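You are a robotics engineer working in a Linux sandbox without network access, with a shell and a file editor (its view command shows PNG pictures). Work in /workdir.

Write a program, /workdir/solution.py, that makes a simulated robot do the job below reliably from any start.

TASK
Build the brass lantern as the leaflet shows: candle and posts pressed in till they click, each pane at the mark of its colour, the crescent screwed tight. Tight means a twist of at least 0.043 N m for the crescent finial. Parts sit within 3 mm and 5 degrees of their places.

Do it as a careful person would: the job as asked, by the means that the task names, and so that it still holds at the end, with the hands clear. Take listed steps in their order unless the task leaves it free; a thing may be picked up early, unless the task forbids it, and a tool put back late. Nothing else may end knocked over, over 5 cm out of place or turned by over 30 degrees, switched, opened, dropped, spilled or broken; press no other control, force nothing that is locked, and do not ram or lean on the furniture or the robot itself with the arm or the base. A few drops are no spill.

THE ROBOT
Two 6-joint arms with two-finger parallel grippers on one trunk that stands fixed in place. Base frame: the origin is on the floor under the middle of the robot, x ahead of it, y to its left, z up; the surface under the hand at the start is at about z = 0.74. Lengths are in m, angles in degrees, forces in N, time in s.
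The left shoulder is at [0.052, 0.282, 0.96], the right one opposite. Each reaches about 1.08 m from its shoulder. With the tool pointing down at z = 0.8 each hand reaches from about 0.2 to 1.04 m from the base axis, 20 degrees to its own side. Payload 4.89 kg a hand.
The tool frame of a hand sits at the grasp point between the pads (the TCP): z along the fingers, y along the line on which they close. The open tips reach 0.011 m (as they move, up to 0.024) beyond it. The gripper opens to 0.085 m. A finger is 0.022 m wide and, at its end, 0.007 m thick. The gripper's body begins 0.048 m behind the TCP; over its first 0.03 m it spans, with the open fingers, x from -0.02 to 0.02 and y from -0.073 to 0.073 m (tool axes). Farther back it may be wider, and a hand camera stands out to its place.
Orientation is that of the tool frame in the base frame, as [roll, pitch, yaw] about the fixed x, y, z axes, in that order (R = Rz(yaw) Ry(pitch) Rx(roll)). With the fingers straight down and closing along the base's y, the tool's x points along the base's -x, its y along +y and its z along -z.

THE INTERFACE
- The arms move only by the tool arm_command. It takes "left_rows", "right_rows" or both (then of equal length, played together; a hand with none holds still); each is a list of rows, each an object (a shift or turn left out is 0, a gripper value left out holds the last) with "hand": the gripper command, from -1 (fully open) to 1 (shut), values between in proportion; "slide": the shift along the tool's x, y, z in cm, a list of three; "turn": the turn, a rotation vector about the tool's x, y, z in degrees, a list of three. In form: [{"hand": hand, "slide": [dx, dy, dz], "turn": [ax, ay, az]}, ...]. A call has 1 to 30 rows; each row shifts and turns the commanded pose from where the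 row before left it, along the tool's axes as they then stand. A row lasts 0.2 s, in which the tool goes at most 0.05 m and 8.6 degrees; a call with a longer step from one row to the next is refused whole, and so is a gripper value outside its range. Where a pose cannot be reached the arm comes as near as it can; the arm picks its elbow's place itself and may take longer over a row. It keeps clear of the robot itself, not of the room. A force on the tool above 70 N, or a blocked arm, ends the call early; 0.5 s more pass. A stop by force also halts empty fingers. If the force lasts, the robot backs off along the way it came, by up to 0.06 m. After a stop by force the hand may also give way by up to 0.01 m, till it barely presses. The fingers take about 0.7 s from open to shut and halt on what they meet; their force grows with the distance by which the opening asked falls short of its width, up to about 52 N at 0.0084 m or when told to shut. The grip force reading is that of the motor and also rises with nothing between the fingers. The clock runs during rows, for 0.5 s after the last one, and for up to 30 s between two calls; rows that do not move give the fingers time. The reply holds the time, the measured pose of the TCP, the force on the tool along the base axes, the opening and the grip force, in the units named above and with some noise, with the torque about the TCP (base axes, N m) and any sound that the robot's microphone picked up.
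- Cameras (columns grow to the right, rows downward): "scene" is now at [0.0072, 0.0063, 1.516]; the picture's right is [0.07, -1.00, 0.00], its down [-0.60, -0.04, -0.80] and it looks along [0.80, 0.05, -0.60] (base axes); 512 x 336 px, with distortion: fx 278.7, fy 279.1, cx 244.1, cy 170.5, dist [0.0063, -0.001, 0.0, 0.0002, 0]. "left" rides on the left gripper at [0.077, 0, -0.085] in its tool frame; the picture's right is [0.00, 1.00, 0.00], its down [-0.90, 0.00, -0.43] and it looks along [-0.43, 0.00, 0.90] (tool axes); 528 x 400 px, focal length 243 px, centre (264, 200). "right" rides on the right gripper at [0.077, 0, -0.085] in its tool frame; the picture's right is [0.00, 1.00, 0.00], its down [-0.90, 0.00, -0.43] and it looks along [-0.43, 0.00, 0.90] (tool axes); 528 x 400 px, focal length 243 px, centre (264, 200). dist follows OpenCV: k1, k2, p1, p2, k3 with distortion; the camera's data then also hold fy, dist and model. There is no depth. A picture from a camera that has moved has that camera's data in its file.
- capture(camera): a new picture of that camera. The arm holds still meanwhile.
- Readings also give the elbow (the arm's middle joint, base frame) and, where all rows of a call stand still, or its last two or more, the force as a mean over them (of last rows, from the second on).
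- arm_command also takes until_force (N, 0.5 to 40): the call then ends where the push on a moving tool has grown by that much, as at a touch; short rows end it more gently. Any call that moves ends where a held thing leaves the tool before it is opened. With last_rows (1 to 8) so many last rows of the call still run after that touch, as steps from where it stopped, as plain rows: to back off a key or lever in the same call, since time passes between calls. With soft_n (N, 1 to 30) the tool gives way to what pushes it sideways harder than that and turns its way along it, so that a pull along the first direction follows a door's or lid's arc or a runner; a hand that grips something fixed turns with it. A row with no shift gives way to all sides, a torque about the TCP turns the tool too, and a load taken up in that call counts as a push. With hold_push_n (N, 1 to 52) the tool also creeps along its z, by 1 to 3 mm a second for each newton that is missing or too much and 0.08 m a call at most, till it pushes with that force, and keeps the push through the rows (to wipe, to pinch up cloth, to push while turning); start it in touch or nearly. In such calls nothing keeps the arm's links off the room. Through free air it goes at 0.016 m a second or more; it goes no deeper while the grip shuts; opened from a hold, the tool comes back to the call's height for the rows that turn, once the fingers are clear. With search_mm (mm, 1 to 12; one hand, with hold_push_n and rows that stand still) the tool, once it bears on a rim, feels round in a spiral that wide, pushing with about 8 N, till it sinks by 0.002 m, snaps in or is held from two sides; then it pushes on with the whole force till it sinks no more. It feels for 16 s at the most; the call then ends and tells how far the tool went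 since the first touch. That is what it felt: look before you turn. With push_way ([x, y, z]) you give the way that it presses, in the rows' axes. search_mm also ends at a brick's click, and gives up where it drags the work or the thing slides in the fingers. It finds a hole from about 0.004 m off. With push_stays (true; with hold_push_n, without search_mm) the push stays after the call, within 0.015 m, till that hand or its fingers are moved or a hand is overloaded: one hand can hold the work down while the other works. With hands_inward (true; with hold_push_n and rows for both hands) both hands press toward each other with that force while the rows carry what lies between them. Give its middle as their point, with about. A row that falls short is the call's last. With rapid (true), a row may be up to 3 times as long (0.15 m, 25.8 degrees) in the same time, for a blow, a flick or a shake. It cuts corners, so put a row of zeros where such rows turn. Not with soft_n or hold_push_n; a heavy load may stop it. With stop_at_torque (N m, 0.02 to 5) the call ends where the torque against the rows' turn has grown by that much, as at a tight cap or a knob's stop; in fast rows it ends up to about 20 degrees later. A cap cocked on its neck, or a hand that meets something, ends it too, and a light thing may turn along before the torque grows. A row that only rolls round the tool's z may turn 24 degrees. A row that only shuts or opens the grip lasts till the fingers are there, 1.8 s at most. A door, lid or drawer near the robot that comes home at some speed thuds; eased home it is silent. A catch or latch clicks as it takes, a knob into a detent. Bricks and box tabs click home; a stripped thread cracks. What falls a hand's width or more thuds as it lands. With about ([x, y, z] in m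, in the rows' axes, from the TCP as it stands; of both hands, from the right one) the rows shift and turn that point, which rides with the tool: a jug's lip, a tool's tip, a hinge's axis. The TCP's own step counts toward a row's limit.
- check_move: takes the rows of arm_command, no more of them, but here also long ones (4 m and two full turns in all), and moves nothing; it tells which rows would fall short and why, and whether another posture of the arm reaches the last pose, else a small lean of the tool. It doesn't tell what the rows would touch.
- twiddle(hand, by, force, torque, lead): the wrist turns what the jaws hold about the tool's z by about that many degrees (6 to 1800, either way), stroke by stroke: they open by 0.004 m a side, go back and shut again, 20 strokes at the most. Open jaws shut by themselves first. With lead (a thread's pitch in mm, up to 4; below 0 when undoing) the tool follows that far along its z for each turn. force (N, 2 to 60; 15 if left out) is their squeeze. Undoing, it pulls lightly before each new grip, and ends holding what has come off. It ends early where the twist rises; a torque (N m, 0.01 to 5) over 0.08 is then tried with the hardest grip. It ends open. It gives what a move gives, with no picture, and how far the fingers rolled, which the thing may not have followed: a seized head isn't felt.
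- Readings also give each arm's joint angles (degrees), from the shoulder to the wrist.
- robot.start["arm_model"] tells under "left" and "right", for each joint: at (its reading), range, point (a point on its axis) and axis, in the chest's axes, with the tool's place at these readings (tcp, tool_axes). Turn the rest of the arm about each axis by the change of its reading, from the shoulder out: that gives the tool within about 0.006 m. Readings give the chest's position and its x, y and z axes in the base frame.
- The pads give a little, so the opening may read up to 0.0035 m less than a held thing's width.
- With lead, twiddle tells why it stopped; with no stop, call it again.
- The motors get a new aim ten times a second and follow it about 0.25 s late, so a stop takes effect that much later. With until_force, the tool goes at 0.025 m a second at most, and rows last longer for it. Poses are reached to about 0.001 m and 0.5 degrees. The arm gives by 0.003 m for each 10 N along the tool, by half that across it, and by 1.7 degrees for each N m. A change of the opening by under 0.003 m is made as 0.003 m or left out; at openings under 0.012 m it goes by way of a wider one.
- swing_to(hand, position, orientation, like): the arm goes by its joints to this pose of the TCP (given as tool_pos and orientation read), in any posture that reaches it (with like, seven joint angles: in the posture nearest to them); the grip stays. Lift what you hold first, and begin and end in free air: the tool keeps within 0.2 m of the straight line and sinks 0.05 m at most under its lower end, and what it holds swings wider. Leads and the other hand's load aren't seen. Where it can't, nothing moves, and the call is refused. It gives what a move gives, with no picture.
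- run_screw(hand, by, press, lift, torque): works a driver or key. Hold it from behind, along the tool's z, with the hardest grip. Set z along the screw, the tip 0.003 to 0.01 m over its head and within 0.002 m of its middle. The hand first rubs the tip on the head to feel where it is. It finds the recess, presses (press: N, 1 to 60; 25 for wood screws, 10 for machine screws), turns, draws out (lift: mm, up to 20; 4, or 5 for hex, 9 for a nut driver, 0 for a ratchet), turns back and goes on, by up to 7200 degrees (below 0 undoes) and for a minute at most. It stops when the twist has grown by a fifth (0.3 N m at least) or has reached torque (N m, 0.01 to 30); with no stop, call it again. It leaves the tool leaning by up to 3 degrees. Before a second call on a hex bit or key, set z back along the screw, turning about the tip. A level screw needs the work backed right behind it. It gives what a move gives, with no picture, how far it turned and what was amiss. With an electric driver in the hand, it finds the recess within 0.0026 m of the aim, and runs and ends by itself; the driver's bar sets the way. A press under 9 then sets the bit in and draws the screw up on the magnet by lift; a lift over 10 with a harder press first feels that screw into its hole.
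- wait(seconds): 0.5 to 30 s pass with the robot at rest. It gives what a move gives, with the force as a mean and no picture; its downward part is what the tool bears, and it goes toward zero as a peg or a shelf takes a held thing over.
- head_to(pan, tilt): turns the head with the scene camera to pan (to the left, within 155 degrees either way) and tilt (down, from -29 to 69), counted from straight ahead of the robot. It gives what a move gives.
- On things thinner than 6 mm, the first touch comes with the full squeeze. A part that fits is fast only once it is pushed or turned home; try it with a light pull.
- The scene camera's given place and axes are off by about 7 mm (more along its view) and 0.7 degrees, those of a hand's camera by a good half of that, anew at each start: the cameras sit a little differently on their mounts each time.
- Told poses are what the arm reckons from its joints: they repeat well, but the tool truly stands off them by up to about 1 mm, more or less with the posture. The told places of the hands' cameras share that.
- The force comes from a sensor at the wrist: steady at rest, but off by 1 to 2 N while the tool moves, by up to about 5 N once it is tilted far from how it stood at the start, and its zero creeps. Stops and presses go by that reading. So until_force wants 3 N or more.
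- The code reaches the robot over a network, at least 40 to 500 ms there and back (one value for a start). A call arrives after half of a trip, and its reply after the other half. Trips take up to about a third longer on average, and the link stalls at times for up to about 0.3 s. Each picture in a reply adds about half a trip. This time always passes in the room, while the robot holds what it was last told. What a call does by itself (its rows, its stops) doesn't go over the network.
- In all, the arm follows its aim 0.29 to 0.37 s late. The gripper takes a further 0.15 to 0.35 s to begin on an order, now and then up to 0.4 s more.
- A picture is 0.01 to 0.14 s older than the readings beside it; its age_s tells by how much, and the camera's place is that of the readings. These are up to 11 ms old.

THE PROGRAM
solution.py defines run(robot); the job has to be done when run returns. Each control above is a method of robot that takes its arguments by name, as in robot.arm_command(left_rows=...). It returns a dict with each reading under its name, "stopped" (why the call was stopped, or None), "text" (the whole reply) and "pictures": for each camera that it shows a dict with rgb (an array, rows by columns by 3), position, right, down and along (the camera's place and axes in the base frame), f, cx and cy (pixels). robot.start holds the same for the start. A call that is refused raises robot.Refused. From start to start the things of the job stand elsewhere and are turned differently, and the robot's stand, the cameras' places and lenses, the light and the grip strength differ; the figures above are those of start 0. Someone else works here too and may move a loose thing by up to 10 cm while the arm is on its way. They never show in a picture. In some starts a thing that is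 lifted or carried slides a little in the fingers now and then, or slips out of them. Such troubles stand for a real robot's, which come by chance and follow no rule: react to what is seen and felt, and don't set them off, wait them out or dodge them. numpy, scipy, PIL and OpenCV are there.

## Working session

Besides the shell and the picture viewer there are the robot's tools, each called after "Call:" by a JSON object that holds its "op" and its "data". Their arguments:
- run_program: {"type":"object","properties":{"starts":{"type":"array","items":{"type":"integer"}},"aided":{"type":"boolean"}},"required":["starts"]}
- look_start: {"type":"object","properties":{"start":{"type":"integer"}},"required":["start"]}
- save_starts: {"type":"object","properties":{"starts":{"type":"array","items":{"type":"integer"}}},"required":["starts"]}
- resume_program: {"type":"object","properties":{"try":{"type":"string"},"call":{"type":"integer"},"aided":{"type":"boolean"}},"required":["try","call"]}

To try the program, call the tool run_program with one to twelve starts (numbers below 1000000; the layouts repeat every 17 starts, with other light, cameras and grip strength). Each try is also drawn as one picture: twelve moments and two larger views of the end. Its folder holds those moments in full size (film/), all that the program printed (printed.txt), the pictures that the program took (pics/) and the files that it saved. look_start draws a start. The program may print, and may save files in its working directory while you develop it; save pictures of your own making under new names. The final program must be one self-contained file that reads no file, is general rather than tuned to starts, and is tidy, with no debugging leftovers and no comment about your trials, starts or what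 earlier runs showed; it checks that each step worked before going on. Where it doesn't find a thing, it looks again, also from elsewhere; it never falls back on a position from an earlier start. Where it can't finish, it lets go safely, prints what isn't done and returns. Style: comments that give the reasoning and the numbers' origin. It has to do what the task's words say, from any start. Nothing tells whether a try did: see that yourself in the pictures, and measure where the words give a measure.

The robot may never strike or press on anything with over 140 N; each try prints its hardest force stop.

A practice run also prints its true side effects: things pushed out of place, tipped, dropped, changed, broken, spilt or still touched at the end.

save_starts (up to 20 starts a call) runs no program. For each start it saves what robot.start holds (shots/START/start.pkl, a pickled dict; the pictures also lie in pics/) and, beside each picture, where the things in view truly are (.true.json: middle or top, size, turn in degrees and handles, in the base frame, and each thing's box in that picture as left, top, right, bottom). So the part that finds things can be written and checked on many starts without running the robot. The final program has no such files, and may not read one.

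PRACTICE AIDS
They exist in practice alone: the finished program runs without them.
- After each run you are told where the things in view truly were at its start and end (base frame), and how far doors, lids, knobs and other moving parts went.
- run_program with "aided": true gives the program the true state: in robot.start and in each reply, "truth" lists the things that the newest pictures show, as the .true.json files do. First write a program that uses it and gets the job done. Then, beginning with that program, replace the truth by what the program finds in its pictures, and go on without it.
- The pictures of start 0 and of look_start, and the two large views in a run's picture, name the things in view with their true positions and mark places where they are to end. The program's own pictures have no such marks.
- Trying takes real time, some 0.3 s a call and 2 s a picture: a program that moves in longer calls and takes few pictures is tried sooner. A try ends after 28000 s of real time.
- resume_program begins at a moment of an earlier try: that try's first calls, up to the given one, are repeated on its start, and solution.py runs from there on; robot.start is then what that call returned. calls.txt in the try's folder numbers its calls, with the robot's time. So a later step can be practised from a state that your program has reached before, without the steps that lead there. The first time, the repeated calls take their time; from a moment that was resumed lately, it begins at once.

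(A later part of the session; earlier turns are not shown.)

View /workdir/runs/051_start241/film.png

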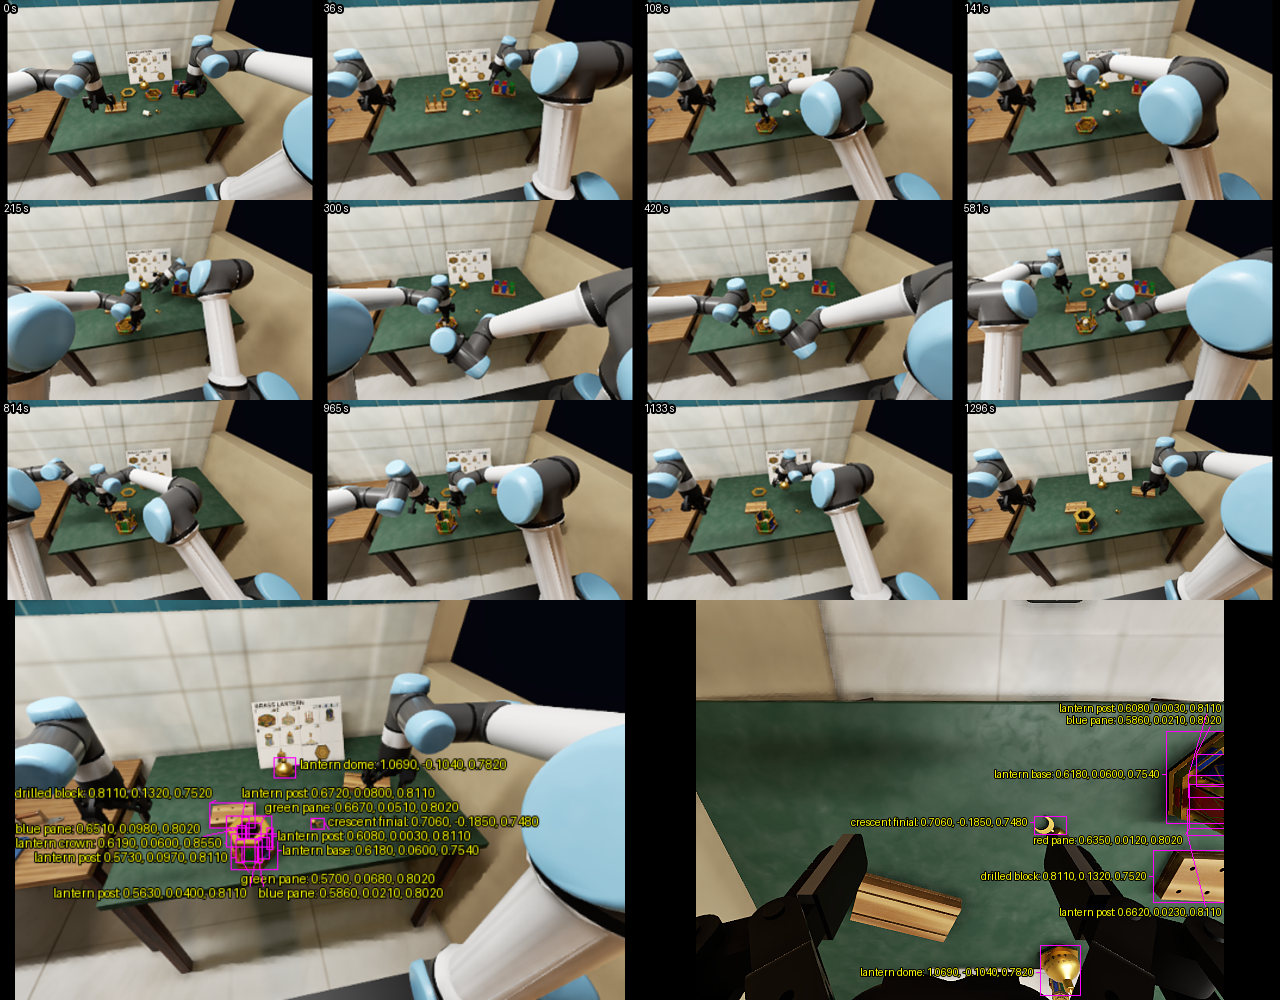

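View /workdir/runs/051_start242/film.png

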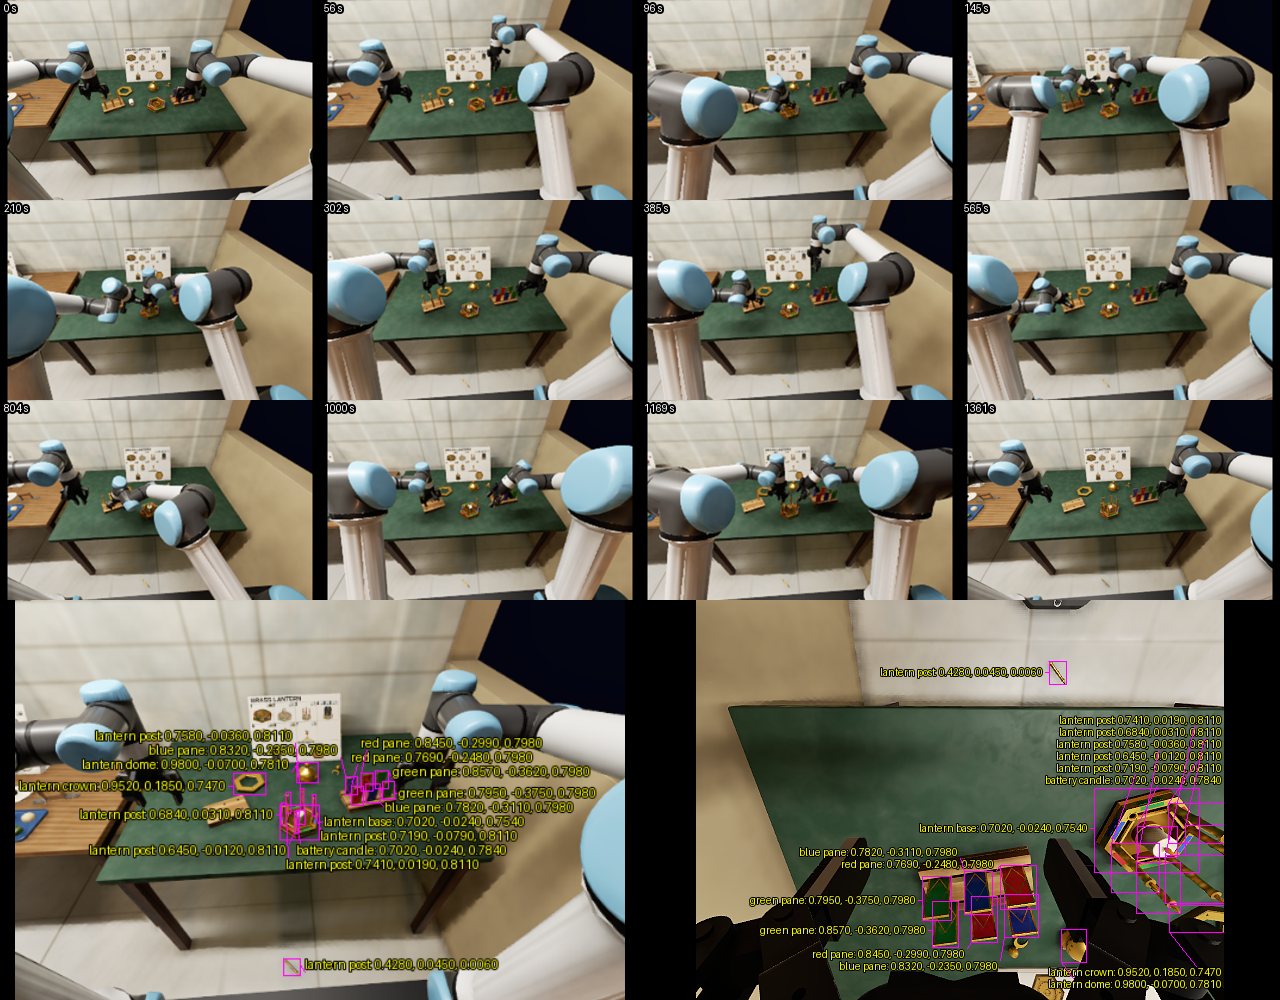

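```bash
cd /workdir && cat src/g_job.py
```

```text
# ---------------------------------------------------------------------------------------------
# The job
# ---------------------------------------------------------------------------------------------

# Where the parts' feet end up in the base's frame, felt by the hands on the finished lantern.
CANDLE_SEAT, CROWN_SEAT, DOME_SEAT, FINIAL_SEAT = (shift(z=mm * MM) for mm in (12.5, 108, 113.8, 187.8))
POST_SEATS = [turn("z", 60 * corner) @ shift(SOCKET_RADIUS, 0, 14.5 * MM) for corner in range(6)]
PANE_SEATS = [turn("z", 30 + 60 * side) @ shift(SLOT_RADIUS, 0, 12 * MM) @ turn("z", 90) for side in range(6)]
SCREWING = {"hold_push_n": 2, "stop_at_torque": 0.08}  # a light push; the running thread takes under half this twist
TIGHT_TWIST = 0.1  # the 0.043 N m asked, with twice the sensor's noise and drift of 0.03 to spare
WORK_PLACE = (0.69, 0)  # both hands reach it from straight above, even at the finial's height
# Where to feel for a place that a part has missed (mm, mm, degrees); the lead-ins are over 1 mm wide.
FEELS = [(0, 0, 0), (0, 0, 2.5), (0, 0, -2.5), (1.3, 0, 0), (-1.3, 0, 0), (0, 1.3, 0), (0, -1.3, 0), (0, 0, 5),
         (0, 0, -5), (2.5, 0, 0), (-2.5, 0, 0), (1.3, 2.2, 0), (-1.3, -2.2, 0), (-1.3, 2.2, 0), (1.3, -2.2, 0)]
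TRIES = 14


class Job:
    def __init__(self, robot):
        self.cell = Cell(robot)
        self.finder = Finder(self.cell)
        self.hands = Hands(self.cell, self.finder)
        self.base = self.finder.base
        self.to_do = ["base", "candle", "posts", "panes", "crown", "dome", "finial"]

    def persist(self, step, *args):
        """Repeats a step until it works; each try begins from what the last one left."""
        for self.cell.setbacks in range(TRIES):
            try:
                self.finder.clear_doubts()
                return step(*args)
            except Trouble as trouble:
                if self.cell.setbacks == TRIES - 1 or isinstance(trouble, (Lost, BoxedIn)):
                    raise
                print(f"Trying again: {trouble}.")

    def build(self):
        finder, loose = self.finder, self.finder.loose
        finder.survey()
        self.persist(self.place_base)
        self.persist(finder.calibrate)
        self.done("base")
        self.add(loose["candle"], CANDLE_SEAT)
        self.done("candle")
        self.add_all(finder.posts, POST_SEATS, [None] * 6)
        self.done("posts")
        self.add_all(finder.panes, PANE_SEATS, finder.marks)
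        self.done("panes")
        for name, seat in (("crown", CROWN_SEAT), ("dome", DOME_SEAT), ("finial", FINIAL_SEAT)):
            self.add(loose[name], seat)
            self.done(name)

    def add_all(self, parts, seats, marks):
        """Empties a rack: its near row first, into the seats farthest from it, so that the hand passes over little.
        A part that the others box in comes last."""
        rack, last = np.mean([part.middle for part in parts], 0), []
        free = sorted(range(len(seats)), key=lambda k: -np.linalg.norm((self.base.frame @ seats[k])[:3, 3] - rack))
        for part in sorted(parts, key=lambda part: part.middle[0]):
            side = next(side for side in free if marks[side] == part.colour)
            free.remove(side)
            try:
                self.add(part, seats[side])
            except BoxedIn:
                last.append((part, seats[side]))
        for part, seat in last:
            self.persist(self.install, part, seat)

    def add(self, thing, seat):
        thing.berths.append((self.base, seat))
        self.persist(self.install, thing, seat)

    def done(self, step):
        self.to_do.remove(step)
        print(f"Done: {step}.")

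    def place_base(self):
        """Sets the base where both hands reach it and there is room round it, if need be by moving loose parts."""
        finder, loose = self.finder, list(self.finder.loose.values())
        spot = finder.clear_spots(self.base, WORK_PLACE, movable=loose)[0]
        site = Thing("base", on_table(*spot, yaw_of(self.base.frame)))
        for thing in loose:
            nearest = np.linalg.norm(carry(thing.frame, thing.shape.skin)[:, :2] - spot, axis=1).min()
            if self.cell.holder(thing) or nearest < 0.1 + 0.03 * (thing.name == "dome"):
                self.move(thing, finder.clear_spots(thing, thing.middle[:2], planned=[site]))
                finder.clear_doubts()
        if self.cell.holder(self.base) or apart(self.base.frame, site.frame)[0] > 0.025:
            self.move(self.base, [spot] + finder.clear_spots(self.base, spot))

    def move(self, thing, spots):
        if not self.cell.holder(thing):
            arm, grasp = next(self.hands.picks(thing, top_grasps(thing.kind) + side_grasps(thing)), (None, None))
            if not arm:
                if any(other.kind is thing.kind and other.on not in (None, self.base)
                       and 0 < np.linalg.norm(other.middle - thing.middle) < 0.15 for other in self.cell.things):
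                    raise BoxedIn(f"the {thing.name} is boxed in")
                if thing.kind.depth and not thing.on and self.hands.drag(thing):
                    raise Trouble(f"the {thing.name} had to be drawn into the open")
                raise Trouble(f"no hand can grip the {thing.name}")
            self.hands.pick(arm, thing, grasp, lift=LOW)
        self.hands.set_down(self.cell.holder(thing), spots)

    def approach(self, arm, thing, in_hand, seat):
        """The seat, turned as suits the arm, and the way from it to where the part is shown to the cameras.
        None if the hand has no room there."""
        kind, space = thing.kind, Space(self.cell, arm, spared=[thing])
        width, room, cargo = kind.top_grip[2] * MM, kind.top_grip[3] * MM, carry(in_hand, thing.shape.coarse_skin)

        def tool_for(turned):
            return self.base.frame @ turned @ inverse(in_hand)

        def cost(turned):
            roll = arm.side * joints_for(arm.side, tool_for(turned))[5]
            return abs(roll + 140) if kind.name == "finial" else arm.effort(tool_for(turned)) + abs(roll) / 400

        for turned in sorted((seat @ turn("z", angle) for angle in range(0, 360, kind.period)), key=cost):
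            tool = tool_for(turned)
            way_out = [tool, tool @ shift(z=-0.02), tool @ BACKED]
            if lean_of(tool) > 135 and space.gap_at(way_out, width + 2 * room) > CLEAR:
                outward = self.base.frame[:3, :2] @ seat[:2, 3] if seat[:2, 3].any() else -tool[:3, 0] * [1, 1, 0]
                for aside, above in ((kind.aside, 0.02), (0.6 * kind.aside, 0.03), (0, 0.04)):
                    away = shift(*(aside * outward / np.linalg.norm(outward) + (kind.depth + above) * UP))
                    if space.gap_at([away @ tool], width, cargo) > (TIGHT if aside else 0):
                        return turned, away
        return None

    def handing(self, giver, thing, given, opening, seat):
        """A grasp for the other hand and a pose for handing over, or None."""
        grasps = [grasp for grasp in top_grasps(thing.kind) if grasp.cost < 0.05 and share(given, opening, grasp)]
        # Best with the taker's jaws square to the giver's.
        for grasp in sorted(grasps, key=lambda grasp: round(abs(grasp.tool[:3, 1] @ given[:3, 1]), 1))[:4]:
            if self.approach(giver.other, thing, inverse(grasp.tool), seat):
                frame = self.hands.meeting(giver, thing, given, grasp)
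                if frame is not None:
                    return grasp, frame
        return None

    def take(self, thing, seat):
        """Gets a part into a hand that can put it in: directly, by way of the other hand, or from a better place."""
        hands = self.hands
        for arm, grasp in hands.picks(thing, top_grasps(thing.kind)):
            if self.approach(arm, thing, inverse(grasp.tool), seat):
                return hands.pick(arm, thing, grasp)
        for arm, grasp in hands.picks(thing, side_grasps(thing)):
            if self.handing(arm, thing, grasp.tool, grasp.width, seat):
                return hands.pick(arm, thing, grasp)
        self.move(thing, self.finder.clear_spots(thing, WORK_PLACE))
        raise Trouble(f"the {thing.name} had to be moved to where it can be gripped well")

    def install(self, thing, seat):
        cell = self.cell
        if not thing.home:
            if cell.holder(thing) and cell.holder(thing).attempts > 2:
                self.put_back(cell.holder(thing))
                raise Trouble(f"the {thing.name} is to be gripped anew")
            if not cell.holder(thing):
                self.take(thing, seat)
            arm = cell.holder(thing)
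            arm.attempts += 1
            if not self.approach(arm, thing, arm.in_hand, seat):
                handing = self.handing(arm, thing, inverse(arm.in_hand), arm.opening, seat)
                if not handing:
                    self.put_back(arm)
                    raise Trouble(f"the {thing.name} can't be put in as it is held")
                self.hands.hand_over(arm, *handing)
                arm.other.attempts += 1
            self.insert(cell.holder(thing), thing, seat)
        if thing.kind.press and not thing.clicked:
            self.push_home(thing)
        self.check(thing)

    def watch(self, arm, tools):
        """Brings the other hand's camera to where it adds most to the arm's own, clear of the arm's coming poses.
        The load will be measured at the first two of them."""
        cell, watcher, thing = self.cell, arm.other, arm.load
        swept = np.vstack([arm.balls(tool, arm.opening + 0.02) for tool in tools])
        space = Space(cell, watcher, spared=[thing], beside=swept)
        point = np.mean([(tool @ arm.in_hand)[:3, 3] for tool in tools[:2]], 0) + 0.03 * UP
        stations = [watcher.tool]
        for heading, tilt, distance in product((0, 30, 60, 90, 115), (20, 35), (0.23, 0.29, 0.35)):
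            stations.append(viewpoint(point, heading * watcher.side, tilt, distance))
        stations = [station for station in stations if space.gap_at([station], FULL_OPENING) > 0.015]
        costs = np.array([0.25 * watcher.effort(station) + cell.whim() for station in stations])
        for tool in tools[:2]:
            thing.frame = tool @ arm.in_hand
            own = evidence(Sight(arm.eye, tool, arm.balls(tool)), thing, cell.things)
            for k, station in enumerate(stations):
                sight = Sight(watcher.eye, station, np.vstack([arm.balls(tool), watcher.balls(station, FULL_OPENING)]))
                costs[k] += 0.5 * vagueness(own + evidence(sight, thing, cell.things), thing)
        thing.frame = arm.tool @ arm.in_hand
        for k in np.argsort(costs):
            if k == 0 and stations[0] is watcher.tool or cell.go(watcher, stations[k]):
                if watcher.opening < FULL_OPENING - 3 * MM:
                    cell.jaws(watcher, FULL_OPENING)
                return
        cell.park(watcher)

    def insert(self, arm, thing, seat):
        """Measures the load beside its place and again just over it, lowers it in, and lets go."""
        cell, hands, kind = self.cell, self.hands, thing.kind
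        approach = self.approach(arm, thing, arm.in_hand, seat)
        if not approach:
            raise Trouble(f"the {thing.name} can't be put in as it is held")
        (seat, away), poised = approach, shift(z=kind.depth + 0.006)

        def tool_at(offset, feel=np.eye(4)):
            return offset @ self.base.frame @ seat @ feel @ inverse(arm.in_hand)

        cell.travel(arm, tool_at(away))
        self.watch(arm, [arm.tool, tool_at(poised), tool_at(np.eye(4)), tool_at(np.eye(4)) @ BACKED])
        if not hands.measure(arm, arm, True, self.base) and arm.attempts < 3:  # in the end the touch has to tell
            raise Trouble(f"the {thing.name} can't be made out in the hand")
        cell.glide(arm, tool_at(away))
        if cell.glide(arm, tool_at(poised), 0.005, until_force=TOUCH):
            cell.glide(arm, tool_at(away), 0.005)
            raise Trouble(f"the {thing.name} met something on the way to its place")
        hands.measure(arm, arm, False, self.base)
        if kind.name == "finial":
            cell.travel(arm.other, arm.other.retreat)  # the screwing hand's camera will swing all round
            self.start_thread(arm, tool_at(poised))
            self.screw(arm)
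        else:
            # A first miss more likely comes of a slide in the fingers, which calls for measuring anew.
            feels = [shift(x * MM, y * MM) @ turn("z", twist) for x, y, twist in FEELS[:1 if arm.attempts < 2 else None]
                     if kind.period != ROUND or not twist]
            self.sink(arm, [(tool_at(poised, feel), tool_at(np.eye(4), feel)) for feel in feels])
            thing.frame = self.base.frame @ seat
        thing.on = self.base
        hands.let_go(arm, (kind.top_grip[2] + 2 * kind.top_grip[3]) * MM)

    def sink(self, arm, ways):
        """Tries the ways, each a poised and a seated tool pose, until the load goes in."""
        cell, thing = self.cell, arm.load
        for poised, seated in ways:
            cell.trim(arm, poised, arm.in_hand[:3, 3])
            thing.home, thing.clicked = self.press(arm, seated, thing.kind)
            if thing.home:
                return
            cell.glide(arm, shift(z=max(poised[2, 3] - arm.tool[2, 3], 0.005)) @ arm.tool, 0.004)
        cell.glide(arm, shift(z=0.012) @ arm.tool, 0.004)
        raise Trouble(f"the {thing.name} didn't go in")

    def press(self, arm, seated, kind):
        """Lowers the tool toward its seated pose, giving way sideways. Tells whether the part got down into
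        its place, and whether it clicked."""
        cell, clicks = self.cell, bool(kind.press)
        cell.command(arm, STILL)
        rest, cell.heard = arm.force, []
        cell.glide(arm, shift(z=-0.002) @ seated, 0.0012, until_force=TOUCH)
        cell.command(arm, STILL)
        for _ in range(30):
            push, height = arm.force - rest, arm.tool[2, 3] - seated[2, 3]
            clicked = any("snap" in sound for sound in cell.heard)
            # A click takes up to 45 N; on a rim 8 N are enough to know.
            down = height < kind.slack and push[2] > 2
            if (clicked or push[2] > 48 if clicks else down) or height < -0.01 or push[2] > 8 and not down:
                break
            sideways = np.clip(GIVE_ACROSS * push[:2], -MM, MM) * (abs(push[:2]) > 1)
            sink = 2.5 if push[2] < 1 else 1.8 if clicks and down else 1
            cell.follow(arm, [shift(*sideways, -sink * MM) @ arm.tool], settle=True)
        push = arm.force - rest
        cell.follow(arm, [shift(*GIVE_ACROSS * push[:2], GIVE_ALONG * max(push[2] - 1.5, 0)) @ arm.tool], settle=True)
        return down or clicked, clicked

    def push_home(self, thing):
        """Presses a part in with the fingertips on its shoulder, for when it slides in the grip before it clicks."""
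        cell, (level, opening) = self.cell, thing.kind.press
        grasps = [Grasp(turn("z", spin) @ turn("y", tilt) @ DOWN, (0, 0, (level + 0.5) * MM), level * MM, opening, 7)
                  for spin, tilt in product(range(0, 360, ROUND), (0, 12, -12))]
        arm, grasp = next(self.hands.picks(thing, grasps), (None, None))
        if not arm:
            raise Trouble(f"no hand can press on the {thing.name}")
        seated = thing.frame @ grasp.tool
        cell.travel(arm, seated @ BACKED, grasp.opening)
        cell.glide(arm, seated @ shift(z=-0.004), 0.005, until_force=TOUCH)
        cell.jaws(arm, opening * MM)
        thing.clicked = self.press(arm, seated, thing.kind)[1]
        cell.glide(arm, arm.tool @ shift(z=-0.003))
        self.hands.let_go(arm, grasp.opening)
        if not thing.clicked:
            raise Trouble(f"the {thing.name} didn't click")

    def check(self, thing):
        """Makes sure by both cameras, in doubt from more sides, that the part is where it was felt to go in."""
        cell, within = self.cell, inverse(self.base.frame) @ thing.frame

        def astray():
            return np.linalg.norm(thing.middle - carry(self.base.frame @ within, thing.shape.middle)) > 4.5 * MM

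        lantern = Guess([other for other in cell.group(self.base) if other is not thing], (2, 2, 0, 0, 0, 1))
        part = Guess([thing], (1, 1, 1, 2, 2, 3), shift(*thing.frame[:3, 3]))
        fit([part, lantern], [cell.look(arm) for arm in cell.arms], cell.things, 6)
        if thing.clicked:
            thing.frame = self.base.frame @ within
        elif thing.name != "finial" and part.points > 40 and (astray() or part.support < 0.25):
            thing.home, thing.doubted = False, True
            self.finder.clear_doubts()
            if thing.on is not self.base or astray():
                raise Trouble(f"the {thing.name} isn't seen in its place")
            thing.home = True

    def start_thread(self, arm, poised):
        """Sets the nut on the stud. It takes the thread 2.3 mm below the stud's top, which is less than its height
        in the hand is known to. So the top is felt first with the nut's flat underside, half way out to its edge."""
        cell = self.cell

        def touch(above):
            cell.trim(arm, above, arm.in_hand[:3, 3])
            cell.glide(arm, shift(z=-0.025) @ arm.tool, 0.0012, until_force=TOUCH)
            cell.command(arm, 2 * STILL, hold_push_n=3)  # the same push each time, so that the heights compare
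            return arm.tool[2, 3]

        top = touch(poised @ shift(y=7 * MM))
        cell.glide(arm, shift(z=0.004) @ arm.tool)
        if touch(shift(z=arm.tool[2, 3] - poised[2, 3]) @ poised) > top - 1.2 * MM:
            cell.command(arm, STILL, hold_push_n=3, search_mm=6)
        if arm.tool[2, 3] > top - 1.2 * MM:
            cell.glide(arm, shift(z=0.025) @ arm.tool, 0.004)
            raise Trouble("the finial didn't find the stud")

    def screw(self, arm):
        """Turns the finial down with a light push till it is tight. If it tightens too soon, or not at all,
        it has not taken the thread well and is taken off again."""
        cell, finial = self.cell, arm.load
        stud = shift(*finial.frame[:3, 3])
        # The first stroke is long and goes round the nut's own axis, so that it sits firmly before the hand lets go.
        turns = [stud @ turn("z", -angle) @ inverse(stud) @ arm.tool for angle in np.arange(7, 130 - arm.roll, 7)]
        strokes, untwisted = 0, arm.torque[2]
        stopped = cell.follow(arm, turns, **SCREWING)
        while not (stopped and self.is_tight(arm, untwisted)) and strokes < 24:
            if arm.roll > 110:
                self.regrip(arm, stud, -1)
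                strokes, untwisted = strokes + 1, arm.torque[2]
            stopped = cell.command(arm, [{"turn": [0, 0, 10]}] * max(round((130 - arm.roll) / 10), 1), **SCREWING)
        # A sound thread takes 11 half turns after the first stroke.
        if 6 < strokes < 24:
            finial.home = True
            return
        for _ in range(strokes + 3 if strokes < 24 else 0):
            if arm.roll < 0:
                self.regrip(arm, stud, 1)
            cell.command(arm, [{"turn": [0, 0, -10]}] * 15, hold_push_n=1)
        cell.glide(arm, shift(z=0.02) @ arm.tool, 0.004)
        raise Trouble("the finial didn't run down its thread")

    def regrip(self, arm, stud, way):
        """The open jaws roll by half a turn, come upright over the stud, and meet the crescent's faces again."""
        cell, finial, arm.load = self.cell, arm.load, None
        cell.jaws(arm, 0.045)
        upright = shift(*stud[:2, 3], arm.tool[2, 3]) @ turn("z", yaw_of(arm.tool @ DOWN)) @ DOWN
        cell.command(arm, [{"turn": [0, 0, 20 * way]}] * 9)
        cell.glide(arm, upright @ turn("z", 180))
        finial.frame = arm.tool @ inverse(top_grasps(finial.kind)[0].tool)
        arm.hold(finial)
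        cell.jaws(arm, 0)

    def is_tight(self, arm, untwisted):
        """Inches on through the dome's play. The twist is read at rest, and counted from the reading at the grip."""
        for _ in range(18):
            self.cell.command(arm, [{"turn": [0, 0, 1]}] + STILL)
            if arm.torque[2] - untwisted > TIGHT_TWIST:
                return True
        return False

    def put_back(self, arm):
        self.hands.set_down(arm, self.finder.clear_spots(arm.load, arm.load.middle[:2]))

    def stand_clear(self):
        """Sets down whatever is still held, and takes both hands away from the work."""
        failures = (Trouble, self.cell.robot.Refused)
        for arm in self.cell.arms:
            with suppress(*failures):
                if arm.load:
                    self.put_back(arm)
        for arm in self.cell.arms:
            with suppress(*failures):
                self.cell.park(arm)


def run(robot):
    job = Job(robot)
    try:
        job.build()
    except (Trouble, robot.Refused) as trouble:
        print(f"Giving up: {trouble}. Not done: {', '.join(job.to_do)}.")
    job.stand_clear()
```

```bash
cd /workdir && cat src/f_hands.py
```

```text
# ---------------------------------------------------------------------------------------------
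# Gripping, handing over and setting down
# ---------------------------------------------------------------------------------------------

BACKED = shift(z=-0.055)  # from a grasp to where the fingers are clear of the part
CLEAR = 2.5 * MM  # the least gap on the last, guarded stretch; things are known to about 1 mm
LIFT = 0.018 + SLIDE + TIGHT  # out of a rack's 18 mm deep groove, even if the part slides in the fingers
LOW = 0.024  # a carry from which a part falls harmlessly, while the fingers would still pass over the base's rim
FLATTEST = 100  # the tool's least angle from pointing up, at a grip
TOUCH = 4  # N; the force reading wanders by up to 2 N while the tool moves


class Grasp:
    """The tool's pose in a part's frame. It is worked out in a frame with z up: the pads close on a point,
    and the fingertips reach past it until their lowest corner is down to a level."""

    def __init__(self, axes, point, level, width, room, upright=np.eye(4)):
        self.width, self.opening = width * MM, (width + 2 * room) * MM
        corner = 11 * MM * abs(axes[2, 0]) + (self.opening / 2 + 7 * MM) * abs(axes[2, 1])
        self.overlap = min((point[2] - level - corner) / -axes[2, 2], 26 * MM)
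        self.tool = inverse(upright) @ pose(point, axes[:3, :3]) @ shift(z=self.overlap - tip_reach(self.width))
        self.cost = (180 - lean_of(axes)) / 100 + abs(axes[2, 1])  # the straighter from above, the better


@lru_cache(None)
def top_grasps(kind):
    """The grasps with which a part can be put in."""
    point, level, width, room, steepest = kind.top_grip
    spins = range(0, 360, 60) if point[1] else range(0, 180, 180 if width < 6 else ROUND)
    tilts = np.linspace(-steepest, steepest, 2 * -(-steepest // 12) + 1)
    return [Grasp(turn("z", spin + flip) @ turn("y", tilt) @ DOWN,
                  carry(turn("z", spin), point) * MM, level * MM, width, room)
            for spin, flip, tilt in product(spins, (0, 180), tilts)]


def side_grasps(thing):
    """Grasps across a part that lies or leans; a pane is taken across its edges, or over one of them by its faces.
    There are deep ones, and shallow ones for when the part lies on something."""
    if not thing.kind.side_grip or thing.period == ROUND and lean_of(thing.frame) < 15:
        return []
    (alongs, width), axis, grasps = thing.kind.side_grip, thing.frame[:3, 2], []
    across = np.cross(UP, axis) / np.hypot(*axis[:2]) if thing.period == ROUND else thing.frame[:3, 0]
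    lying, ways = pose(axes=np.c_[axis, across, np.cross(axis, across)]), []
    grounds = {TABLE, max(TABLE, round(thing.lowest, 4))}
    for along, flip in product(alongs, (0, 180)):
        point, rank = carry(thing.frame, [0, 0, along * MM]), alongs.index(along)
        for roll in (0, -8, 8, -15, 15, -28, 28) if thing.period == ROUND else (0, 180):
            ways.append((lying @ turn("z", flip) @ turn("x", roll), point, width, rank))
        for roll in (90, 270) if thing.name == "pane" else ():  # near the edge, as a groove may hide the middle
            upright = lying @ turn("z", flip) @ turn("x", roll)
            ways.append((upright, point + 12 * MM * upright[:3, 2], thing.kind.top_grip[2], rank))
        if thing.name == "finial":  # short enough to be taken from end to end when it lies along something
            ways.append((turn("z", yaw_of(lying) + 90 + flip), thing.middle, thing.shape.corners[:, 2].max() / MM, 3))
    for (upright, point, thickness, rank), tilt in product(ways, range(-70, 71, 14)):
        axes = upright @ turn("y", tilt) @ DOWN
        levels = {max(ground + MM, point[2] - depth * MM) for ground, depth in product(grounds, (18, 9, 3.5))}
        for level in levels if lean_of(axes) > FLATTEST else ():
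            grasps.append(Grasp(axes, point, level, thickness, 5.5, thing.frame))
            grasps[-1].cost += 0.3 * rank - 20 * grasps[-1].overlap
    return [grasp for grasp in grasps if grasp.overlap > MM]


def share(given, opening, grasp):
    """Whether a second hand can come to a grasp while the first holds the part."""
    first = padded(hand_balls(given, opening))
    return all(gap_between(first, padded(hand_balls(grasp.tool @ shift(z=-back), grasp.opening)), 0.01) > CLEAR
               for back in (0, 0.02))


class Hands:
    def __init__(self, cell, finder):
        self.cell, self.finder = cell, finder

    def picks(self, thing, grasps):
        """The (arm, grasp) pairs that can take a thing where it is, best first."""
        def cost(option):
            arm, tool = option[0], thing.frame @ option[1].tool
            stretch = np.linalg.norm(tool[:3, 3] - shoulder(arm.side))
            return option[1].cost + 0.2 * arm.effort(tool) + 0.6 * stretch + self.cell.whim()

        bed, ground = self.cell.bed(thing)  # the fingertips may come right down to that
        spaces = {arm: Space(self.cell, arm, spared=[thing, bed]) for arm in self.cell.arms if not arm.load}
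        for arm, grasp in sorted(product(spaces, grasps), key=cost):
            tool, spaces[arm].floor = thing.frame @ grasp.tool, ground - CLEAR
            if lean_of(tool) > FLATTEST and spaces[arm].gap_at(
                    [tool, tool @ shift(z=-0.025), tool @ BACKED, shift(z=0.03) @ tool], grasp.opening) > CLEAR:
                yield arm, grasp

    def close_on(self, arm, thing, grasp):
        """Feels its way to a grasp and grips; backs off again unless the jaws then have the thing's width."""
        cell, goal = self.cell, thing.frame @ grasp.tool
        cell.glide(arm, goal @ shift(z=-0.045))
        if not cell.glide(arm, goal @ shift(z=-0.006), 0.005, until_force=TOUCH):
            cell.glide(arm, goal, 0.002, until_force=TOUCH)
        if apart(arm.tool, goal)[0] < 3 * MM:
            cell.jaws(arm, 0)
            # The pads give, and a flat part reads wider while a groove or the other hand holds it askew.
            excess = 4 * MM if grasp.width < 6 * MM else 2 * MM
            if -3.5 * MM < arm.opening - grasp.width < excess and arm.opening > 2 * MM:
                # They have centred the thing and turned it square to themselves; along them it is where it was.
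                x, _, z = carry(inverse(arm.tool), goal[:3, 3])
                thing.frame = arm.tool @ shift(x, 0, z) @ inverse(grasp.tool)
                arm.hold(thing)
                return True
            cell.jaws(arm, grasp.opening)
        cell.glide(arm, arm.tool @ BACKED, 0.005)
        return False

    def pick(self, arm, thing, grasp, lift=0.03):
        cell, root = self.cell, thing.on or thing
        cell.travel(arm, thing.frame @ grasp.tool @ BACKED, grasp.opening)
        view, guess = cell.look(arm), Guess(cell.group(root), (3, 3, 0, 0, 0, 2))
        fit([guess], [view], cell.things, 9, view_spread=[0.1])
        if root.doubted or (guess.points > 25 and guess.support < SUPPORTED - 0.1):
            guess.undo()
            root.doubted = True
            raise Trouble(f"the {root.name} isn't where it was")
        if not self.close_on(arm, thing, grasp):
            thing.doubted = root.doubted = True
            raise Trouble(f"the grip missed the {thing.name}")
        while root is not thing and lift < LIFT and arm.reaches(shift(z=lift + 4 * MM) @ arm.tool):
            lift += 2 * MM
        cell.glide(arm, shift(z=lift) @ arm.tool, 0.006)

    def drag(self, thing):
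        """Draws a low part toward open cloth with the shut fingertips lightly on it; tells whether it could."""
        skin = carry(thing.frame, thing.shape.skin)
        top = skin[np.argmax(skin[:, 2] - 0.3 * np.linalg.norm((skin - thing.middle)[:, :2], axis=1))]
        ways = [np.r_[spot - thing.middle[:2], 0] for spot in self.finder.clear_spots(thing, thing.middle[:2])]
        if top[2] > TABLE + 0.06 or not ways:
            return False
        if thing.name == "finial":  # on the flat of the crescent, as the nut would roll
            top = carry(thing.frame, [0, 0, 28 * MM]) + 2 * MM * UP
        if thing.name not in ("post", "candle"):
            return self.draw(thing, top, ways)
        # Across its axis it would roll out from under the fingers, so that way they rake it from behind.
        axis = thing.frame[:3, 2] * [1, 1, 0]
        across = np.cross(axis, UP) * np.sign(np.cross(axis, UP) @ ways[0])
        behind = thing.middle - (thing.kind.side_grip[1] / 2 + 4) * MM * across
        frame, rakes = thing.frame, []
        for length in np.arange(0.16, 0.045, -0.01):
            thing.frame = shift(*length * across) @ frame
            if any(self.picks(thing, side_grasps(thing))):
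                rakes.append((length - 0.005) * across)  # it rolls on a little
        thing.frame = frame
        ways = [axis * (way @ axis) for way in sorted(ways, key=lambda way: abs(way @ across) > 0.015)]
        return self.draw(thing, behind, rakes) or self.draw(thing, top, ways)

    def draw(self, thing, point, ways):
        """Sets the fingertips on a point and takes them along the first of the ways that is clear, if any is."""
        cell, skin, touches = self.cell, carry(thing.frame, thing.shape.skin), []
        for arm in cell.arms:
            space = Space(cell, arm, spared=[thing])
            space.floor = TABLE - CLEAR
            for tilt, spin in product(range(-60, 61, 15), range(0, 360, 20)):
                from_tip = shift(0.011 * np.sign(tilt), 0, -tip_reach(0))  # tilted fingers touch with an edge
                tool = shift(*point) @ turn("z", spin) @ turn("y", tilt) @ DOWN @ from_tip
                if not arm.load and space.gap_at([tool, shift(z=0.03) @ tool], 0) > CLEAR:
                    touches.append((abs(tilt) / 100 + 0.2 * arm.effort(tool) + cell.whim(), space, tool))
        room = TableMap.distance_to([other for other in cell.things if other is not thing])
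        room = cv2.dilate(room, np.ones((5, 5)))  # it may brush along what it lies against
        for way in (way * min(1, 0.16 / np.linalg.norm(way)) for way in ways if np.linalg.norm(way) > 0.04):
            shifts = [shift(*step) for step in np.linspace(np.zeros(3), way, 13)]
            overlaps = [(room[TableMap.cells(carry(step, skin))] == 0).sum() for step in shifts]
            for _, space, tool in sorted(touches, key=lambda touch: touch[0]) if max(overlaps) == overlaps[0] else ():
                if space.gap_at([step @ tool for step in shifts], 0) > CLEAR:
                    arm, thing.doubted = space.arm, True
                    cell.jaws(arm, 0)
                    cell.travel(arm, shift(z=0.03) @ tool)
                    cell.glide(arm, shift(z=-0.005) @ tool, 0.003, until_force=TOUCH)
                    cell.glide(arm, shift(*way) @ arm.tool, 0.005,
                               hold_push_n=TOUCH, push_way=(-arm.tool[2, :3]).tolist())
                    cell.glide(arm, shift(z=0.03) @ arm.tool, 0.005)
                    return True
        return False

    def let_go(self, arm, opening):
        """The jaws first open a crack and wait, which catches a part that the pads have set swaying."""
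        arm.load = None
        self.cell.command(arm, [jaw_row(min(arm.opening + 4.6 * MM, opening))] + 3 * STILL)
        self.cell.jaws(arm, opening)
        self.cell.glide(arm, arm.tool @ BACKED)

    def measure(self, arm, reference, rough, lantern=None):
        """Finds how the load sits in the hand from both cameras, in the frame that the reference arm reckons with,
        and tells whether it was made out. The pads centre it and keep it square to themselves. Most often it is
        still as it was gripped; else it has slid, which it can do only downward, or has swung between the pads."""
        cell, thing = self.cell, arm.load
        views, pivot = [cell.look(reference), cell.look(reference.other)], arm.tool @ shift(z=0.012)
        if lantern and lantern.doubted:
            raise Trouble("the base has been moved")
        expected, trials = arm.tool @ (arm.gripped if rough else arm.in_hand), []
        starts = [(0, 0, (1, 1, 0.7, 3, 4, 6) if rough else (0.7, 0.7, 0.7, 0.4, 0.4, 1))]
        if rough:
            starts += [(slide, 0, (2, 1, 3, 3, 6, 6)) for slide in (5, 12, 19)]
            starts += [(0, swing, (3, 1, 3, 3, 6, 6)) for swing in (-10, 10, -20, 20, -32, 32)]
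        flat = (1, 0.4, 1, 0.2, 1, 0.1) if arm.opening < 6 * MM else 1  # a flat part lies quite flat on the pads
        for slide, swing, spread in starts:
            thing.frame = shift(z=-slide * MM) @ pivot @ turn("y", swing) @ inverse(pivot) @ expected
            guess = Guess([thing], np.multiply(spread, flat), pivot)
            others = [Guess(cell.group(lantern), (2, 2, 0, 0, 0, 1))] if lantern else []
            fit([guess] + others, views, cell.things, 8 if rough else 4, view_spread=[0.1, 1.2])
            rise = (thing.frame @ inverse(expected) @ pivot)[2, 3] - pivot[2, 3]
            odds = 1 if not trials else 0.97 if rise < -MM else 0.8
            trials.append((odds * guess.merit, guess.points > 25 and guess.support < SUPPORTED - 0.1, thing.frame))
        _, belied, frame = max(trials, key=lambda trial: trial[0])
        thing.frame = expected if belied else frame
        arm.in_hand = inverse(arm.tool) @ thing.frame
        return not belied

    def meeting(self, giver, thing, given, grasp):
        """A pose of the part at which the hands can meet in a V: low, and over a clear part of the table."""
        taker, one, other = giver.other, given[:3, 2], grasp.tool[:3, 2]
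        up, across = -(one + other) / np.linalg.norm(one + other), (one - other) / np.linalg.norm(one - other)
        vee = inverse(pose(thing.shape.middle, np.c_[np.cross(across, up), across, up]))
        spaces = [Space(self.cell, arm, spared=[thing]) for arm in (giver, taker)]
        spots = [(x, y) for x, y in self.finder.clear_spots(thing, (0.72, 0), pitch=16) if x < 0.9 and abs(y) < 0.3]
        options = product(enumerate(spots), (0.1, 0.14, 0.19, 0.25), (0, -35, 35), (0, -20, 20))

        def cost(option):
            (rank, _), height, yaw, lean = option
            return rank / 150 + height + (abs(yaw) + abs(lean)) / 1000 + 0.3 * self.cell.whim()

        for (_, (x, y)), height, yaw, lean in sorted(options, key=cost):
            place = shift(x, y, TABLE + height) @ turn("z", yaw) @ turn("y", lean)
            frame = place @ turn("z", 90 - 90 * giver.side) @ vee
            tools = [[tool, tool @ BACKED] for tool in (frame @ given, frame @ grasp.tool)]
            if (all(arm.reaches(tool) for arm, pair in zip((giver, taker), tools) for tool in pair)
                    and all(space.gap_at(pair, 0.06) > 0.02 for space, pair in zip(spaces, tools))):
                return frame
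        return None

    def hand_over(self, giver, grasp, frame):
        cell, taker, thing = self.cell, giver.other, giver.load
        cell.travel(giver, frame @ inverse(giver.in_hand))
        cell.travel(taker, thing.frame @ grasp.tool @ BACKED, grasp.opening)
        if not self.measure(giver, taker, rough=True) or not share(inverse(giver.in_hand), giver.opening, grasp):
            raise Trouble(f"the {thing.name} has shifted in the {giver.name} hand")
        if not self.close_on(taker, thing, grasp):
            raise Trouble(f"the {taker.name} hand missed the {thing.name}")
        self.let_go(giver, giver.opening + 0.016)

    def rack_places(self, arm):
        """The load's two handiest places in its rack from which it can be taken again from above, each with
        a feel to both sides, as a berth has less than 1 mm to spare."""
        thing, places = arm.load, []

        def effort(place):
            return arm.effort(place @ inverse(arm.in_hand))

        for stand, berth in self.cell.vacant(thing):
            tools = [berth @ grasp.tool @ BACKED for grasp in top_grasps(thing.kind)]
            reached = any(either.reaches(tool) for either in self.cell.arms for tool in tools)
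            if reached and stand is not self.finder.base:
                turns = [berth @ turn("z", angle) for angle in range(0, 360, thing.period)]
                places.append((stand, min(turns, key=effort)))
        places.sort(key=lambda place: effort(place[1]))
        return [(stand, place @ shift(y=feel * MM)) for stand, place in places[:2] for feel in (0, 1, -1)]

    def set_down(self, arm, spots):
        """Sets the load in its rack if it has one, else lays it on the first of the spots that is in reach."""
        cell, thing = self.cell, arm.load
        space, weight, opening = Space(cell, arm), 12 if thing.name == "base" else 0, arm.opening + 0.011
        laid = thing.laid(-arm.tool[:3, 2])
        balls = hand_balls(laid @ inverse(arm.in_hand), arm.opening)
        proud = max(TABLE - (balls[:, 2] - balls[:, 3]).min(), 0)  # how far the fingertips stand below the load
        places = [(None, shift(*(spot - thing.middle[:2]), proud) @ laid) for spot in spots if proud < 0.02]
        for rack, place in self.rack_places(arm) + places:
            down = place @ inverse(arm.in_hand)
            above = shift(z=0.032 if rack else LOW + 2 * proud) @ down
            if (space.gap_at([above], opening, arm.cargo()) > TIGHT
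                    and space.gap_at([down, down @ BACKED], opening) > -CLEAR):
                # Low and straight if that is clear, so that a slip does no harm.
                way = line(arm.tool, above, 0.01)
                if Space(cell, arm, beside=arm.other.balls()).gap_at(way, arm.opening, arm.cargo()) > TIGHT - 2 * MM:
                    cell.glide(arm, above, 0.02)
                else:
                    cell.travel(arm, above)
                cell.trim(arm, above, arm.in_hand[:3, 3])
                cell.glide(arm, shift(z=-0.004 - weight * GIVE_ALONG) @ down, 0.0015, until_force=TOUCH + weight / 2)
                if rack and arm.tool[2, 3] > down[2, 3] + 0.008:  # it stands on the rack's top
                    cell.glide(arm, above, 0.005)
                    continue
                self.let_go(arm, opening)
                thing.on, thing.frame = rack, place
                thing.doubted = not weight  # a light part may rock or roll as the jaws open
                return
        raise Trouble(f"there is no place to set the {thing.name} down")
```

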